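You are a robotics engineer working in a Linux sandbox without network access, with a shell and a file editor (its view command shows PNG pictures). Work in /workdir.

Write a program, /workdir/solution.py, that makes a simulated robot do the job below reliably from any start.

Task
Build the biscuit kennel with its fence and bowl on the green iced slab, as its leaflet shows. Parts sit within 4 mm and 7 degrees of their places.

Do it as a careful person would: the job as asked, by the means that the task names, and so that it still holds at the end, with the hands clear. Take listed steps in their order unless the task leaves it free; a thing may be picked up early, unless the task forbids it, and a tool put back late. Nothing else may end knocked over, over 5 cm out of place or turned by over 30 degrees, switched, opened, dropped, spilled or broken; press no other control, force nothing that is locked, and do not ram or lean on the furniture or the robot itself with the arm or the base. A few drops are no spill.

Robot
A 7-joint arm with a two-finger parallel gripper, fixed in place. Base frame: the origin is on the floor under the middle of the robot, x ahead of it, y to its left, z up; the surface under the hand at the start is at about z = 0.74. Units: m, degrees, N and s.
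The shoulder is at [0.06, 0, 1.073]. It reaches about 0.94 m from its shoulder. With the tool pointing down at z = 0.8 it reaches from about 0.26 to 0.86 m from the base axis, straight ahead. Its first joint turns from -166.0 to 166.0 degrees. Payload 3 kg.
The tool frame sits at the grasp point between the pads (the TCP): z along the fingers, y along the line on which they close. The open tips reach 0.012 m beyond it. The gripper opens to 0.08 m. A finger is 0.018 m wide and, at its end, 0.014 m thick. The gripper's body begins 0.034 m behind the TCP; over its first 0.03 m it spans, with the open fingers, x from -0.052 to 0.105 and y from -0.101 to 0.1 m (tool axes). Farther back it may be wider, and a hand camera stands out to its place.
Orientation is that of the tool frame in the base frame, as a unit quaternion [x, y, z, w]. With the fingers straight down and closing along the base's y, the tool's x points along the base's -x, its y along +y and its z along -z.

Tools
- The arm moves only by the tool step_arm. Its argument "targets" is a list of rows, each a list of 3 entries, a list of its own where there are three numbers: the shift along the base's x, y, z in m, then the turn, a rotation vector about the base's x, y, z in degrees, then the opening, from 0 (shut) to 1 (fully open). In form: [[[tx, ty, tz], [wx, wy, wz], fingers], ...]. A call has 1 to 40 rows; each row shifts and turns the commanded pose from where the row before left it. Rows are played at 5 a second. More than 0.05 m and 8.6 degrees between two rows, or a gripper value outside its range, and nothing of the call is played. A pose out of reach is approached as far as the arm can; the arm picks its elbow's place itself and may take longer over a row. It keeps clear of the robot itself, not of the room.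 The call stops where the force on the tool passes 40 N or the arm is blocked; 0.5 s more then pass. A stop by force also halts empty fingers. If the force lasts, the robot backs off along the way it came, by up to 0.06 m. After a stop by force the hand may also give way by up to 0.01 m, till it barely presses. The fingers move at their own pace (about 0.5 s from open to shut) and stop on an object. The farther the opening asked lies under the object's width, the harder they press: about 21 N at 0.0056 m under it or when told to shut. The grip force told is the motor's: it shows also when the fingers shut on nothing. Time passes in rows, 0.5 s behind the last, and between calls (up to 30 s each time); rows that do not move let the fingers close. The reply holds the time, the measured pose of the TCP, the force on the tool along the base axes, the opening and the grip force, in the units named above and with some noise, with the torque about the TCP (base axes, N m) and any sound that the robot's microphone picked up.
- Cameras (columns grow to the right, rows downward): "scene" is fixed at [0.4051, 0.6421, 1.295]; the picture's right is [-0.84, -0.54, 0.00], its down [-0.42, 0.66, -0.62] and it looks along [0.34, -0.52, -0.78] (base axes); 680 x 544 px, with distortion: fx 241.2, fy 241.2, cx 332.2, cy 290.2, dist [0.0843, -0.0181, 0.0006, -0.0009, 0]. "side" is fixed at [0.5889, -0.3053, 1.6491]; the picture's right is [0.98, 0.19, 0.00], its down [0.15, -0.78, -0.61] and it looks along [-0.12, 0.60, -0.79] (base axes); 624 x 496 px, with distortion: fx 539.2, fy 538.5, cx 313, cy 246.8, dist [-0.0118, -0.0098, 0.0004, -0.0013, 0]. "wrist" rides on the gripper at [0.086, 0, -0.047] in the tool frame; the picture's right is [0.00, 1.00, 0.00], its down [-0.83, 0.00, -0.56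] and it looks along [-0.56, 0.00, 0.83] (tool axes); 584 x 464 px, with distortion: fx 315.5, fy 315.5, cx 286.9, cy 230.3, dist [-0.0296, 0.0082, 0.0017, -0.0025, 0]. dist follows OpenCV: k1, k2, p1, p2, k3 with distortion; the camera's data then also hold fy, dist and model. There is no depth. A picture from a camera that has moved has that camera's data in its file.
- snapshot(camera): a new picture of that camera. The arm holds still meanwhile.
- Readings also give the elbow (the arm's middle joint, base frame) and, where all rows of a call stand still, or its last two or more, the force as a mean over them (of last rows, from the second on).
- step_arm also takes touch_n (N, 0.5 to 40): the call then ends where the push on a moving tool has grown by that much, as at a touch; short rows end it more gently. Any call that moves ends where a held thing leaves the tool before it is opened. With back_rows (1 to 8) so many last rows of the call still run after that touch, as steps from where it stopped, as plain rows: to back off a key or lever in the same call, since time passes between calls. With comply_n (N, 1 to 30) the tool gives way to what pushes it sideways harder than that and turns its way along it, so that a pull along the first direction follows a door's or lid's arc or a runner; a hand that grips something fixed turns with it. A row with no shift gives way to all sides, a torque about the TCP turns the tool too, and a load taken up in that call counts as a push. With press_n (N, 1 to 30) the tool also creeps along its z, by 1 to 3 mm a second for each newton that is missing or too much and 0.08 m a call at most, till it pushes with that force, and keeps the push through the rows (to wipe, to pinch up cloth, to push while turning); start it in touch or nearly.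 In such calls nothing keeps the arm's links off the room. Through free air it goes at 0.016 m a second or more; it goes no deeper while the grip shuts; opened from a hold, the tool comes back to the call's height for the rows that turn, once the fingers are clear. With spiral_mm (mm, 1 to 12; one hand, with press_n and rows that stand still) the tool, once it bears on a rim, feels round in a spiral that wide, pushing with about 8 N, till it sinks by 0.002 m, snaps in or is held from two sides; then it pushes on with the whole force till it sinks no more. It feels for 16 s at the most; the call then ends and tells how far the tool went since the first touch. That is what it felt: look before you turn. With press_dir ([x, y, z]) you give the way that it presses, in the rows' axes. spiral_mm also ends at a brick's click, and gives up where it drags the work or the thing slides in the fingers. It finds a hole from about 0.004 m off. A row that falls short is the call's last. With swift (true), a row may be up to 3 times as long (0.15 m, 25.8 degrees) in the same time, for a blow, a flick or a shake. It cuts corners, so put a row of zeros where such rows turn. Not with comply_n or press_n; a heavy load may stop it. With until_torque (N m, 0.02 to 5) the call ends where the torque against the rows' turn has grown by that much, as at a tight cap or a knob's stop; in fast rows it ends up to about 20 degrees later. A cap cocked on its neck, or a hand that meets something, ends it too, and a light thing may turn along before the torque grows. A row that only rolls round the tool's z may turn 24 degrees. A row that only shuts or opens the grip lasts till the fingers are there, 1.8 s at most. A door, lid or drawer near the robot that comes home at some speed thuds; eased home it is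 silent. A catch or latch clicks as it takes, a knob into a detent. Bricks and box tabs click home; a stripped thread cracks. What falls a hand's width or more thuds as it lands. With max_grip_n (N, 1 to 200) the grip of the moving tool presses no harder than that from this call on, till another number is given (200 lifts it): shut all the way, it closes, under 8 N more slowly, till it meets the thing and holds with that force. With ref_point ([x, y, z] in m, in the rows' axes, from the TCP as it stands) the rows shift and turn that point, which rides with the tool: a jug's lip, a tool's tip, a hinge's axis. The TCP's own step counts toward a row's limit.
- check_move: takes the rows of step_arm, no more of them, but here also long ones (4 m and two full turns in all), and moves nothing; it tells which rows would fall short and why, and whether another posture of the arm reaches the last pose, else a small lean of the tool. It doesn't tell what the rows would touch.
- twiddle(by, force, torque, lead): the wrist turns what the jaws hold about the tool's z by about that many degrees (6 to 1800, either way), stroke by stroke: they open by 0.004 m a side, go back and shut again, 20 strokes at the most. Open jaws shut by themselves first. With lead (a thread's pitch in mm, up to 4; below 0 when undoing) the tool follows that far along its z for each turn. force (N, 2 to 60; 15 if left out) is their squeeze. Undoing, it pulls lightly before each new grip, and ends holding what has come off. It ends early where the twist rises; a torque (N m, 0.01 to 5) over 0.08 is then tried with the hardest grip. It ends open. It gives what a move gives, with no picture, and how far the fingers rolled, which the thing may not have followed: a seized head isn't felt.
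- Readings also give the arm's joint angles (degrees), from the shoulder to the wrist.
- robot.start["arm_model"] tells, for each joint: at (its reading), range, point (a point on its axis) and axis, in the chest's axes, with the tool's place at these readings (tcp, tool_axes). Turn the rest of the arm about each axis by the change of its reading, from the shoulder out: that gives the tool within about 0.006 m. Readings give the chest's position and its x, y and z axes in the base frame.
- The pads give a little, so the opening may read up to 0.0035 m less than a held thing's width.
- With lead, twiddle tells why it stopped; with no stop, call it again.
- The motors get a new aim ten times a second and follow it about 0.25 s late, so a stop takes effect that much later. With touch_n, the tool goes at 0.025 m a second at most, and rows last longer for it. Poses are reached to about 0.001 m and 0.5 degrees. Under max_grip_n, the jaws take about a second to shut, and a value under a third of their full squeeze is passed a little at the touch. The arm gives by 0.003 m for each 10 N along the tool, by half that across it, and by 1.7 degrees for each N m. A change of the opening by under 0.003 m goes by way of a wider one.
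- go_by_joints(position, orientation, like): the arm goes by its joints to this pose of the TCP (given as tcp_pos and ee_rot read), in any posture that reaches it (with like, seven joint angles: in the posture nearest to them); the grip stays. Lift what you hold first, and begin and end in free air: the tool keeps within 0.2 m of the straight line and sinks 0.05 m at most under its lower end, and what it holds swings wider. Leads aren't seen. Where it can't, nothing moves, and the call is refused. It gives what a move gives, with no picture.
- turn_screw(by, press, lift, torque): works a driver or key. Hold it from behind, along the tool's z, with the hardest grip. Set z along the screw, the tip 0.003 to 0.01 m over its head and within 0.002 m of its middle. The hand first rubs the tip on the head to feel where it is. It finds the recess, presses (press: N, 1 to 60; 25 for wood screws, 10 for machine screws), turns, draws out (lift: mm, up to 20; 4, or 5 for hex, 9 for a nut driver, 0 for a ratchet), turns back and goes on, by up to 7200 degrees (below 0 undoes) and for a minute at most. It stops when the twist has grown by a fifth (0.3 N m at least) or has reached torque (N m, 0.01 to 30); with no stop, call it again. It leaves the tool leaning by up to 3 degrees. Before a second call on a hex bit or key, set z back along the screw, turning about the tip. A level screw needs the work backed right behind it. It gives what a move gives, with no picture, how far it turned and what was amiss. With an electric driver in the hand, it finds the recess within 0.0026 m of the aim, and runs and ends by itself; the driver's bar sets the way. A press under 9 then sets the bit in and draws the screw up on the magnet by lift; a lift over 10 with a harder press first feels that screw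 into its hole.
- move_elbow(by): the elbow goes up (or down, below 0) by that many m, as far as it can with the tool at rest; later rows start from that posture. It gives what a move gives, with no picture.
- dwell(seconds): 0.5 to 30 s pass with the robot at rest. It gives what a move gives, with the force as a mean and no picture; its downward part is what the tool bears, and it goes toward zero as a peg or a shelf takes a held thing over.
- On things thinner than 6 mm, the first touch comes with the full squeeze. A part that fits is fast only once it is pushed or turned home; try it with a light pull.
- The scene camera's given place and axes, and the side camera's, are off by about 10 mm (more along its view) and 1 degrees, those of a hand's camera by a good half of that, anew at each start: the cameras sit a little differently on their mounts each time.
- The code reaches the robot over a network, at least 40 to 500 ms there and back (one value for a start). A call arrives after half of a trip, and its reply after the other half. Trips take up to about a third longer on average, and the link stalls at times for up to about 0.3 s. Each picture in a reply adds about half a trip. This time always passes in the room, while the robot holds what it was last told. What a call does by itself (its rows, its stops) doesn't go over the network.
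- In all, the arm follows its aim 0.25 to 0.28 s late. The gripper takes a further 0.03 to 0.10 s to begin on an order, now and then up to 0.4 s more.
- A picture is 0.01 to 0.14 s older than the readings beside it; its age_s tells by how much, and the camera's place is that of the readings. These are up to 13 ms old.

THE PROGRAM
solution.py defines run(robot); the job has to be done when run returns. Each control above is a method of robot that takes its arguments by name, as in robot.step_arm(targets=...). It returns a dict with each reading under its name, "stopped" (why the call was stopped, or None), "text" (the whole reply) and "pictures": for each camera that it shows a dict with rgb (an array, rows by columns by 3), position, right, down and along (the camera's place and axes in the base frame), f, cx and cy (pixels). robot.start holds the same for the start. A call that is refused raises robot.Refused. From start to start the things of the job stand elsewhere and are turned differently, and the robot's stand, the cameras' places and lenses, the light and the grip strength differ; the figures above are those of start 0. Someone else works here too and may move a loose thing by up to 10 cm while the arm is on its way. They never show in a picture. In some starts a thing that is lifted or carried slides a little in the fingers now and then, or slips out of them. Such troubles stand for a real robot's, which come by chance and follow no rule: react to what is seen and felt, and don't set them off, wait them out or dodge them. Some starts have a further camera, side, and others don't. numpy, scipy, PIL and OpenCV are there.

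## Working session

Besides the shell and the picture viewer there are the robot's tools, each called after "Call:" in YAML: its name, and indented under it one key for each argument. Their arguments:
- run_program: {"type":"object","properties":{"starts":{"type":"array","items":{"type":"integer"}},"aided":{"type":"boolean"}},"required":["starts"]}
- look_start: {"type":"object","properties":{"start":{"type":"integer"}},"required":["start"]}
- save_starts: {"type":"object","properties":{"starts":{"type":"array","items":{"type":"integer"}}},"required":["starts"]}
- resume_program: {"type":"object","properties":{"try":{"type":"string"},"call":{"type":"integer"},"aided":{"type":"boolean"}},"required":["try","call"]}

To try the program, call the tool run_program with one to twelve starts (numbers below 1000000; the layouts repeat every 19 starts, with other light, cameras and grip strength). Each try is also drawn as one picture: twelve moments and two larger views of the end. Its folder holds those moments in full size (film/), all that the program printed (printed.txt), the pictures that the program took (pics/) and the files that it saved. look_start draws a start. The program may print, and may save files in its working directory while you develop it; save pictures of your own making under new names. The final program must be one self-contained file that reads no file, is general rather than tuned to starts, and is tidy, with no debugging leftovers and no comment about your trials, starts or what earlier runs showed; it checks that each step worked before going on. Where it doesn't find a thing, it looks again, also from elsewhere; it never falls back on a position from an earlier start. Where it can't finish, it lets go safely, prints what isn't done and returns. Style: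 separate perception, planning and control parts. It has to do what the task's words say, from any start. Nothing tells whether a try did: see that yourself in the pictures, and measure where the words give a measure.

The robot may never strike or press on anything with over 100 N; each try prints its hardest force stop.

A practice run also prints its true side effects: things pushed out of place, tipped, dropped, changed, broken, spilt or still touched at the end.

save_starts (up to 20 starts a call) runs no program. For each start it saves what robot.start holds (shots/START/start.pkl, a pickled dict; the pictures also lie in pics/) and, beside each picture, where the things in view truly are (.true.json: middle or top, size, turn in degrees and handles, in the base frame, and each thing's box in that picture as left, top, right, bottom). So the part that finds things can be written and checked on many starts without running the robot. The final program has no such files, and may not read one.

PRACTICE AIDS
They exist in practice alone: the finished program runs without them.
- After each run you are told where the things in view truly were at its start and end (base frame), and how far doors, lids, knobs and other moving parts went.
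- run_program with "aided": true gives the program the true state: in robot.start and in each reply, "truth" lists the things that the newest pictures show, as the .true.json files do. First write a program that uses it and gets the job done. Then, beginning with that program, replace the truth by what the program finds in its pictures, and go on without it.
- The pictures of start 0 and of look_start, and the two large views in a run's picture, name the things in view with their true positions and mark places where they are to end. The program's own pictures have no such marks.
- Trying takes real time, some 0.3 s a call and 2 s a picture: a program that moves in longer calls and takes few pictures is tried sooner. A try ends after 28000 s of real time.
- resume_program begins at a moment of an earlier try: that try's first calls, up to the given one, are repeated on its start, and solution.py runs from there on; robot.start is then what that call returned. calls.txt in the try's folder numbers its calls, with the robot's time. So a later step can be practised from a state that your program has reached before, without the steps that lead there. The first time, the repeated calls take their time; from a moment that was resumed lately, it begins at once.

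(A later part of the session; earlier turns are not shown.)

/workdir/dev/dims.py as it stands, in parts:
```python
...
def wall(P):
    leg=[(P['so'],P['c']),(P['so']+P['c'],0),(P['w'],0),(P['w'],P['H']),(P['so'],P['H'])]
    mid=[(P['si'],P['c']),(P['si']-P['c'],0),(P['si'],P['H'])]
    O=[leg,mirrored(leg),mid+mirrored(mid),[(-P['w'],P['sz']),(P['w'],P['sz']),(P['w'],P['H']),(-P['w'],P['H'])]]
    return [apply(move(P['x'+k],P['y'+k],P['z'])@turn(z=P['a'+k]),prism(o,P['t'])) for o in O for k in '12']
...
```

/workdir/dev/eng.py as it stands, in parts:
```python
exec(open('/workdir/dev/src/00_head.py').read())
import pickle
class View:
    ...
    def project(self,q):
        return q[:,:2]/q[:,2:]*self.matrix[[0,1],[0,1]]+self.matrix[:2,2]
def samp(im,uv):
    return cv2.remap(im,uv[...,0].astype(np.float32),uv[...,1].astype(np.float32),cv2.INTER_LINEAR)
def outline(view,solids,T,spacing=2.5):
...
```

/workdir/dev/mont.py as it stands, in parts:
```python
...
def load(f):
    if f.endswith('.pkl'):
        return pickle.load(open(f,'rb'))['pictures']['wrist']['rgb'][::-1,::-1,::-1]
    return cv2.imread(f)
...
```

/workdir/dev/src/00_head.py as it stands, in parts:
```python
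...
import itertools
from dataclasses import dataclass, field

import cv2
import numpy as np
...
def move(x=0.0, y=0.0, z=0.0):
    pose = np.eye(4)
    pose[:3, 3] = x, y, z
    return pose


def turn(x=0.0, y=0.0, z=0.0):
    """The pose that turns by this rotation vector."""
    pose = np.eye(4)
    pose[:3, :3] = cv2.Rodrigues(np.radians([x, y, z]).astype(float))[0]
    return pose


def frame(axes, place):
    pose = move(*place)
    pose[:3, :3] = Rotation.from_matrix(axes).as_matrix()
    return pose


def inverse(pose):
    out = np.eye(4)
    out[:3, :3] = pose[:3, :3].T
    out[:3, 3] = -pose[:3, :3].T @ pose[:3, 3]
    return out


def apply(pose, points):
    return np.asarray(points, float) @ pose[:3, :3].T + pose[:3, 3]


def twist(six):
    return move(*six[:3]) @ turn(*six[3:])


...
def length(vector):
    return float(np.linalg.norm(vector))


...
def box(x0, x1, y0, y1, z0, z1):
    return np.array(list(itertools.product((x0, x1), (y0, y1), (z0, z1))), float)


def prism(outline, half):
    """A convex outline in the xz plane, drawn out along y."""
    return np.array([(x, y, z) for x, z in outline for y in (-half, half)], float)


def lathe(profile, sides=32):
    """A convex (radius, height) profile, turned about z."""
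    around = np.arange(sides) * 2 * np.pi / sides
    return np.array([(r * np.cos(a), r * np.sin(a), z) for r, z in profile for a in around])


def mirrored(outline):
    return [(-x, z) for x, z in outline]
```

View /workdir/dev/a.png

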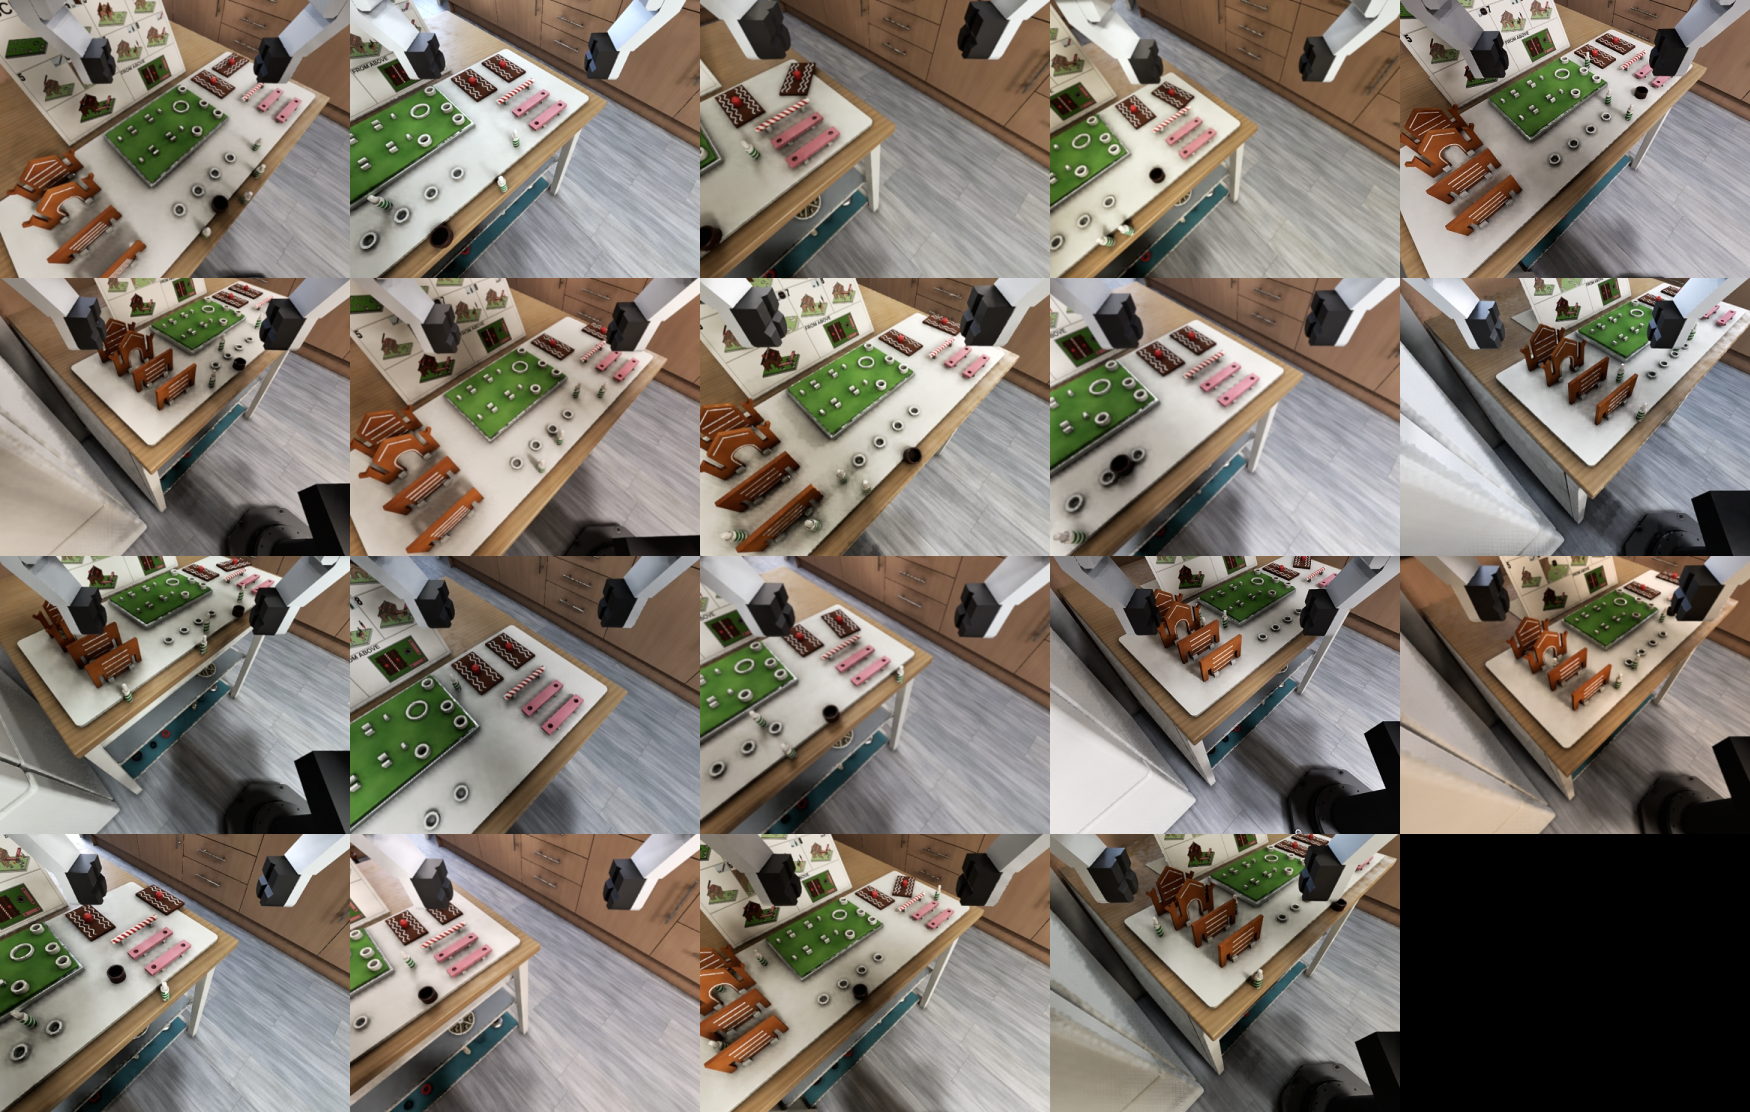

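```bash
cd /workdir && cat > dev/t1.py <<'E'
from eng import *
he=np.load('/workdir/dev/he0.npy')
F=move(529,320,749)@turn(z=-45)
G=np.array([(x,y,0) for x in range(-390,390,8) for y in range(-155,155,8)],float)
for n in 'o0 b0 o2 a2 b2 o4 a4 b4 o6 a6 b6 o7 a7 b7 o8 b8 o12 a12 b12 end'.split():
    p=pickle.load(open(f'/workdir/runs/007_start0/{n}.pkl','rb'))['pictures']['wrist']; v=View(p)
    q=apply(inverse(v.given@twist(he))@F,G); q=q[q[:,2]>20]; uv=v.project(q); uv=uv[(uv>2).all(1)&(uv<[580,300]).all(1)]
    if len(uv)==0: continue
    c=samp(v.rgb,uv[None])[0]; s=1-c.min(1)/c.max(1); c=c[(s<.25)&(c.max(1)>.35)]
    if len(c): m=np.median(c,0); print(n,len(c),m.round(2),(m/m[1]).round(3),'mean',v.rgb.mean().round(2))
E
cd dev && python t1.py; python dims.py
```

```text
o0 637 [0.79 0.76 0.72] [1.04  1.    0.947] mean 0.49
b0 121 [0.74 0.71 0.66] [1.045 1.    0.934] mean 0.4
o2 938 [0.82 0.8  0.76] [1.03  1.    0.948] mean 0.59
a2 327 [0.64 0.61 0.56] [1.049 1.    0.915] mean 0.6
b2 526 [0.86 0.83 0.79] [1.029 1.    0.948] mean 0.45
o4 831 [0.75 0.73 0.69] [1.039 1.    0.948] mean 0.52
a4 115 [0.78 0.75 0.72] [1.03 1.   0.96] mean 0.48
b4 437 [0.8  0.78 0.73] [1.031 1.    0.943] mean 0.46
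o6 1132 [0.79 0.77 0.75] [1.028 1.    0.965] mean 0.57
a6 173 [0.86 0.84 0.82] [1.023 1.    0.967] mean 0.75
b6 458 [0.78 0.76 0.71] [1.032 1.    0.94 ] mean 0.4
o7 1175 [0.79 0.76 0.72] [1.031 1.    0.948] mean 0.52
b7 121 [0.7  0.68 0.64] [1.024 1.    0.937] mean 0.4
o8 1059 [0.84 0.82 0.77] [1.034 1.    0.949] mean 0.57
b8 252 [0.75 0.73 0.69] [1.031 1.    0.949] mean 0.41
o12 938 [1.   0.99 0.97] [1.004 1.    0.973] mean 0.72
a12 131 [0.85 0.82 0.79] [1.035 1.    0.961] mean 0.7
b12 277 [0.82 0.8  0.78] [1.024 1.    0.97 ] mean 0.46
end 1505 [0.82 0.8  0.75] [1.036 1.    0.947] mean 0.55
z=18.67 r=11.98 h=10.17 ax=32.34 ay=-13.12 bx=112.29 by=-13.24 dx=112.32 dy=114.78 cy=34.75 rb=20.95 hb_=5.35 bowlx=64.34 bowly=72.85 g1=19.89 g2=99.83 t=5.95 ch=8.24 cw=1.59 cd=2.24 kx=-49.58 cx=26.52 cl=6.32 gap=4.77 st=6.23 sh=8.15 stop=58.82 sl=4.88 ccx=112.31 bias=-0.02 | n 5353 mad 0.23
z=18.78 r=11.96 h=10.13 ax=32.31 ay=-13.14 bx=112.26 by=-13.27 dx=112.37 dy=114.74 cy=34.71 rb=20.94 hb_=5.30 bowlx=64.36 bowly=72.80 g1=19.92 g2=99.87 t=5.90 ch=8.19 cw=1.56 cd=2.24 kx=-49.57 cx=26.51 cl=6.31 gap=4.80 st=6.18 sh=8.11 stop=58.84 sl=4.87 ccx=112.31 bias=-0.07 hx=3.09 hy=1.85 hz=-9.31 ha=0.00 hb=0.31 hc=0.04 | n 5367 mad 0.23
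slope=35.07 H=99.70 si=35.17 so=44.80 w=57.69 lx=56.36 lh=7.98 lw=6.55 sz=27.62 t=3.74 x1=-269.64 y1=39.96 a1=-0.02 x2=-269.62 y2=114.94 a2=-0.05 z=0.23 bias=-0.06 | n 3324 mad 0.18
H=61.55 si=35.14 so=44.90 w=57.69 c=1.98 sz=28.77 t=3.82 x1=-269.70 y1=-34.92 a1=-0.02 x2=-269.64 y2=-109.94 a2=-0.03 z=0.21 bias=-0.11 | n 4187 mad 0.16
l=53.72 w=10.77 H=7.46 z=7.60 x1=270.46 y1=-80.13 a1=-0.05 x2=270.41 y2=-135.15 a2=-0.00 bias=0.14 | n 1387 mad 0.21
l=61.84 w=32.83 H=5.97 z=0.52 x1=215.42 y1=85.04 a1=-0.02 x2=334.48 y2=102.91 a2=90.59 bias=0.00 | n 1958 mad 0.14
r0=8.91 r=8.81 h1=18.99 r2=4.28 H=23.74 x1=215.50 y1=85.11 x2=334.81 y2=102.98 bias=-0.23 | n 291 mad 0.30
r0=15.38 r=15.52 c=0.59 H=17.82 x=-61.80 y=-158.98 z=0.58 bias=0.55 | n 252 mad 0.19
r0=5.30 r=7.05 h=33.52 p=3.98 p2=0.97 H=51.06 z=-0.03 x1=104.52 y1=-136.73 x2=-15.17 y2=-189.19 x3=-119.79 y3=-174.03 x4=52.38 y4=-175.85 bias=-0.26 | n 672 mad 0.28
```

```bash
cd /workdir && cat > dev/src/10_kit.py <<'E'


# ======================================================================================================================
# The kit: shapes of the parts, of the slab and of the hand, and where the leaflet puts each part
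# ======================================================================================================================

TABLE = -9.0                        # height of the table top
LAWN = 18.0                         # height of the slab's green icing
LAWN_MIDDLE, LAWN_SIZE = (0, 55), (260, 175)
KENNEL = move(-50, 60, LAWN)
SLOPE = 35.0                        # of the roof
SOCKETS = (32, -13), (112, -13), (112, 35), (112, 115)
BOWL_RING = 64, 73
DOWN = np.diag([-1.0, 1.0, -1.0, 1.0])      # the tool pointing down, its camera looking along x


class Solid:
    """A convex piece of one colour.  Pieces of one group merge into a single outline."""

    def __init__(self, corners, colour='white', group=0):
        self.corners, self.colour, self.group = corners, colour, group
        self.planes = np.unique(ConvexHull(corners).equations.round(4), axis=0)

    def distance(self, points):
        """How far outside the points are, at least; below zero inside."""
        return (points @ self.planes[:, :3].T + self.planes[:, 3]).max(axis=1)


@dataclass(eq=False)
class Kind:
    """A kind of thing.  The colour of its first solid is the one that it is known by."""
    name: str
    solids: list
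    width: float = 0.0                                  # between the pads
    round: bool = False                                 # about its z axis
    flips: list = field(default_factory=list)           # other poses in which it looks and fits the same
    rests: list = field(default_factory=list)           # turns in which it can come to rest
    entry: float = 0.0                                  # height over its seat at which it is clear of its neighbours

    def __post_init__(self):
        self.colour = self.solids[0].colour
        self.corners = np.vstack([solid.corners for solid in self.solids])
        self.low, self.high = self.corners.min(axis=0), self.corners.max(axis=0)
        self.middle, self.radius = (self.low + self.high) / 2, length(self.high - self.low) / 2

    def distance(self, points, colour=None):
        return np.min([s.distance(points) for s in self.solids if colour in (None, s.colour)], axis=0)

    @cached_property
    def cloud(self):
        """Points that cover its surface."""
        points = np.vstack([lattice(s.corners.min(axis=0), s.corners.max(axis=0), 4) for s in self.solids])
        return np.vstack([self.corners, points[abs(self.distance(points) + 1) < 1.1]])

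    @cached_property
    def core(self):
        """Points inside its coloured body."""
        points = lattice(self.low + 1.5, self.high - 1.5, 2.5)
        return some(points[self.distance(points, self.colour) < -1], 120)

    @cached_property
    def halo(self):
        """Points a little way outside it."""
        points = lattice(self.low - 9, self.high + 9, 3)
        return some(points[abs(self.distance(points) - 7) < 2], 160)


@dataclass(eq=False)
class Thing:
    kind: Kind
    pose: np.ndarray
    quality: float = 1.0            # how well the pictures bear the pose out, from 0 to 1

    @property
    def middle(self):
        return apply(self.pose, self.kind.middle)


def biscuit(outlines):
    """An upright biscuit from the convex pieces of its outline, each given for one side of its middle."""
    return [Solid(prism(side, 3.8), 'biscuit') for piece in outlines for side in (piece, mirrored(piece))]


def gable(arch):
    """A gable whose lower edge follows the arch from its middle to the slot for the side wall."""
    def top(x):
        return x, 99.8 - x * np.tan(np.radians(SLOPE))
    middle = [[a, b, top(b[0]), top(a[0])] for a, b in zip(arch, arch[1:]) if a[0] < b[0]]
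    foot = [(35.2, 0.2), (44.8, 0.2), (44.8, 27.8), (35.2, 27.8)]
    leg = [(44.8, 0.2), (57.7, 0.2), top(57.7), top(44.8)]
    lip = [(51.8, 53.8), (57.2, 50.0), (66.4, 63.1), (61.0, 66.9)]
    return biscuit(middle + [foot, leg, lip])


def side_wall():
    return biscuit([[(0, 0.2), (33.2, 0.2), (35.2, 2.2), (35.2, 61.8), (0, 61.8)],
                    [(35.2, 29), (44.8, 29), (44.8, 61.8), (35.2, 61.8)],
                    [(44.8, 2.2), (46.8, 0.2), (57.7, 0.2), (57.7, 61.8), (44.8, 61.8)]])


def slab():
    (x, y), (long, wide) = LAWN_MIDDLE, LAWN_SIZE
    solids = [Solid(box(x - long / 2, x + long / 2, y - wide / 2, y + wide / 2, LAWN - 6, LAWN), 'lawn')]
    icing = [lathe([(12, 0), (12, 11)]) + (*place, LAWN) for place in SOCKETS]
    icing.append(lathe([(21, 0), (21, 6)]) + (*BOWL_RING, LAWN))
    jaw = [(0, 0), (6, 0), (6, 9), (1.6, 9), (0, 6.8)]
    for row, side in itertools.product((-40, 40), (0, 180)):
        place = KENNEL @ move(y=row) @ turn(z=side)
        icing.append(apply(place @ move(x=58.8), prism(jaw, 4.9)))
        icing += [apply(place @ move(x=26.5) @ turn(z=way) @ move(x=4.8), prism(jaw, 6.3)) for way in (-90, 90)]
    return solids + [Solid(corners, group=1) for corners in icing]


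def board():
    """The baking board with the low holders that the parts come in."""
    holders = [lathe([(12, 0), (12, 7)], 12) + (x, -111, 0) for x in (-100, -55, -10, 35)]
    holders += [box(-7, 7, 4.6, 11, 0, 10) * (1, side, 1) + (x, y, 0)
                for x in (-297, -243) for y in (-110, -35, 40, 115) for side in (-1, 1)]
    holders += [box(-4, 4, -16, 16, 0, 7) + (x, y, 0) for x in (230, 310) for y in (-135, -80, -25)]
    return [Solid(corners) for corners in [box(-400, 400, -165, 165, TABLE, 0)] + holders]


ABOUT = turn(z=180)
UPRIGHT, ON_SIDE, ON_FACE, OVERTURNED = np.eye(4), turn(y=90), turn(x=90), turn(x=180)
PLATE = dict(width=8, flips=[ABOUT], rests=[UPRIGHT, ON_FACE])

CLOSED_GABLE = Kind('closed gable', gable([(0, 0.2), (35.2, 0.2)]), entry=14, **PLATE)
DOORWAY_GABLE = Kind('doorway gable', gable([(0, 51), (8.5, 48.7), (14.7, 42.5), (17, 34), (17, 0.2), (35.2, 0.2)]),
                     entry=14, **PLATE)
WALL = Kind('side wall', side_wall(), entry=82, **PLATE)
ROOF = Kind('roof', [Solid(box(-32.8, 32.8, -61.8, 61.8, 0.2, 6), 'cocoa'),
                     Solid(lathe([(8.9, 6), (8.9, 19), (4.3, 23.8)]), 'red', group=1)],
            width=18, flips=[ABOUT], rests=[UPRIGHT, turn(y=152.5)], entry=18)
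STICK = Kind('ridge stick', [Solid(lathe([(5.9, -58), (5.9, 58)]), 'red'),
                             Solid(lathe([(5.9, 58), (5.9, 61.8)])), Solid(lathe([(5.9, -58), (5.9, -61.8)]))],
             width=12, round=True, flips=[OVERTURNED], rests=[ON_SIDE], entry=14)
BOWL = Kind('bowl', [Solid(lathe([(15, 0.2), (15.8, 1.2), (15.8, 18)]), 'carob')],
            width=32, round=True, rests=[UPRIGHT, ON_SIDE], entry=14)
POST = Kind('post', [Solid(lathe([(6.9, 4), (6.9, 29)]), 'mint'),
                     Solid(lathe([(5.3, 0.1), (6.9, 2), (6.9, 4)])), Solid(lathe([(6.9, 29), (6.9, 33.6)])),
                     Solid(lathe([(3.9, 33.6), (3.9, 47.8), (2.2, 50)]))],
            width=14, round=True, rests=[UPRIGHT, ON_SIDE], entry=22)
RAIL = Kind('rail', [Solid(box(-53.8, 53.8, -10.8, 10.8, -3.8, 3.8), 'pink')],
            width=22, flips=[ABOUT, OVERTURNED, ABOUT @ OVERTURNED], rests=[UPRIGHT, ON_FACE], entry=22)

SLAB = Thing(Kind('slab', slab()), np.eye(4))
BOARD = Thing(Kind('board', board()), np.eye(4))
FINGER = Kind('finger', [Solid(box(-10, 10, 0, 14.5, -8, 12.5)),
                         Solid(np.vstack([box(-10, 10, 3, 15, -1, 0), box(-12, 12, 8, 29, -60, -22)]))])


def fingers(tool, opening):
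    return [Thing(FINGER, tool @ side @ move(y=opening / 2)) for side in (UPRIGHT, ABOUT)]


def ground(x, y):
    """The height of what lies under these places: table, board or slab."""
    on_board = (abs(x) <= 400) & (abs(y) <= 165)
    on_slab = (abs(x - LAWN_MIDDLE[0]) <= LAWN_SIZE[0] / 2 + 5) & (abs(y - LAWN_MIDDLE[1]) <= LAWN_SIZE[1] / 2 + 5)
    return np.where(on_slab, LAWN, np.where(on_board, 0.0, TABLE))


@dataclass(eq=False)
class Seat:
    name: str
    kind: Kind
    pose: np.ndarray
    thing: Thing = None             # the part that has been seen to sit there


def leaflet():
    """The places of all parts, in the leaflet's order."""
    ridge = KENNEL @ move(z=100)
    return [Seat('back gable', CLOSED_GABLE, KENNEL @ move(y=40)),
            Seat('front gable', DOORWAY_GABLE, KENNEL @ move(y=-40)),
            Seat('right wall', WALL, KENNEL @ move(x=40) @ turn(z=90)),
            Seat('left wall', WALL, KENNEL @ move(x=-40) @ turn(z=90)),
            Seat('left roof', ROOF, ridge @ turn(y=-SLOPE) @ move(x=-34.6)),
            Seat('right roof', ROOF, ridge @ turn(y=SLOPE) @ move(x=34.6)),
            Seat('ridge stick', STICK, ridge @ move(z=6.3) @ turn(z=90) @ ON_SIDE),
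            Seat('bowl', BOWL, move(*BOWL_RING, LAWN)),
            *(Seat(f'post {n + 1}', POST, move(*place, LAWN)) for n, place in enumerate(SOCKETS)),
            Seat('side rail', RAIL, move(112, 75, LAWN + 38) @ turn(z=90)),
            Seat('front rail', RAIL, move(72, -13, LAWN + 38))]
E
python - <<'E'
import re
s=open('/workdir/dev/src/00_head.py').read()
s=s.replace("from dataclasses import dataclass, field\n","from dataclasses import dataclass, field\nfrom functools import cached_property\n")
s+='''

def lattice(low, high, spacing):
    """Evenly spread points in a box, its faces included."""
    axes = [np.linspace(a, b, int(np.ceil((b - a) / spacing)) + 1) for a, b in zip(low, high)]
    return np.stack(np.meshgrid(*axes, indexing='ij'), axis=-1).reshape(-1, len(axes))


def some(points, count):
    return points[np.random.default_rng(0).permutation(len(points))[:count]]


def ramp(value, zero, one):
    return np.clip((value - zero) / (one - zero), 0, 1)
'''
open('/workdir/dev/src/00_head.py','w').write(s)
E
cat > dev/t2.py <<'E'
from eng import *
exec(open('/workdir/dev/src/10_kit.py').read())
he=np.load('/workdir/dev/he0.npy')
F=move(529.25,319.7,749.1)@turn(z=-45)
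M=frame(np.array([[0,-.8269,-.5624],[1,0,0],[0,-.5624,.8269]]),(85.8,0,-47.6))
def draw(im,v,cam,things,s=3):
    for t in things:
        for so in t.kind.solids:
            q=apply(inverse(cam)@t.pose,so.corners)
            if q[:,2].min()<10: continue
            h=cv2.convexHull(((v.project(q)+.5)*s-.5).astype(np.float32))
            cv2.polylines(im,[np.round(h*16).astype(np.int32)],True,(255,0,255),1,cv2.LINE_AA,4)
ims=[]
for n,crop in (('o0',(300,464,40,540)),('b2',(150,464,40,540)),('o4',(300,464,40,540)),('c0',(60,400,40,540))):
    d=pickle.load(open(f'/workdir/runs/007_start0/{n}.pkl','rb')); v=View(d['pictures']['wrist'])
    cam=inverse(F)@v.given@twist(he); tool=inverse(F)@v.given@inverse(M)
    im=cv2.resize((v.rgb[:,:,::-1].clip(0,1)*255).astype(np.uint8),None,fx=3,fy=3,interpolation=cv2.INTER_CUBIC)
    th=fingers(tool,d['opening']*1000)
    if n=='b2': th+=[Thing(s.kind,s.pose) for s in leaflet()[:2]]
    if n=='c0': th+=[SLAB,BOARD]
    draw(im,v,cam,th); ims.append(im[crop[0]*3:crop[1]*3,crop[2]*3:crop[3]*3][::-1,::-1])
cv2.imwrite('a.png',np.vstack(ims[:3])); cv2.imwrite('b.png',ims[3])
E
cd dev && python t2.py
```

```text
(no output)
```

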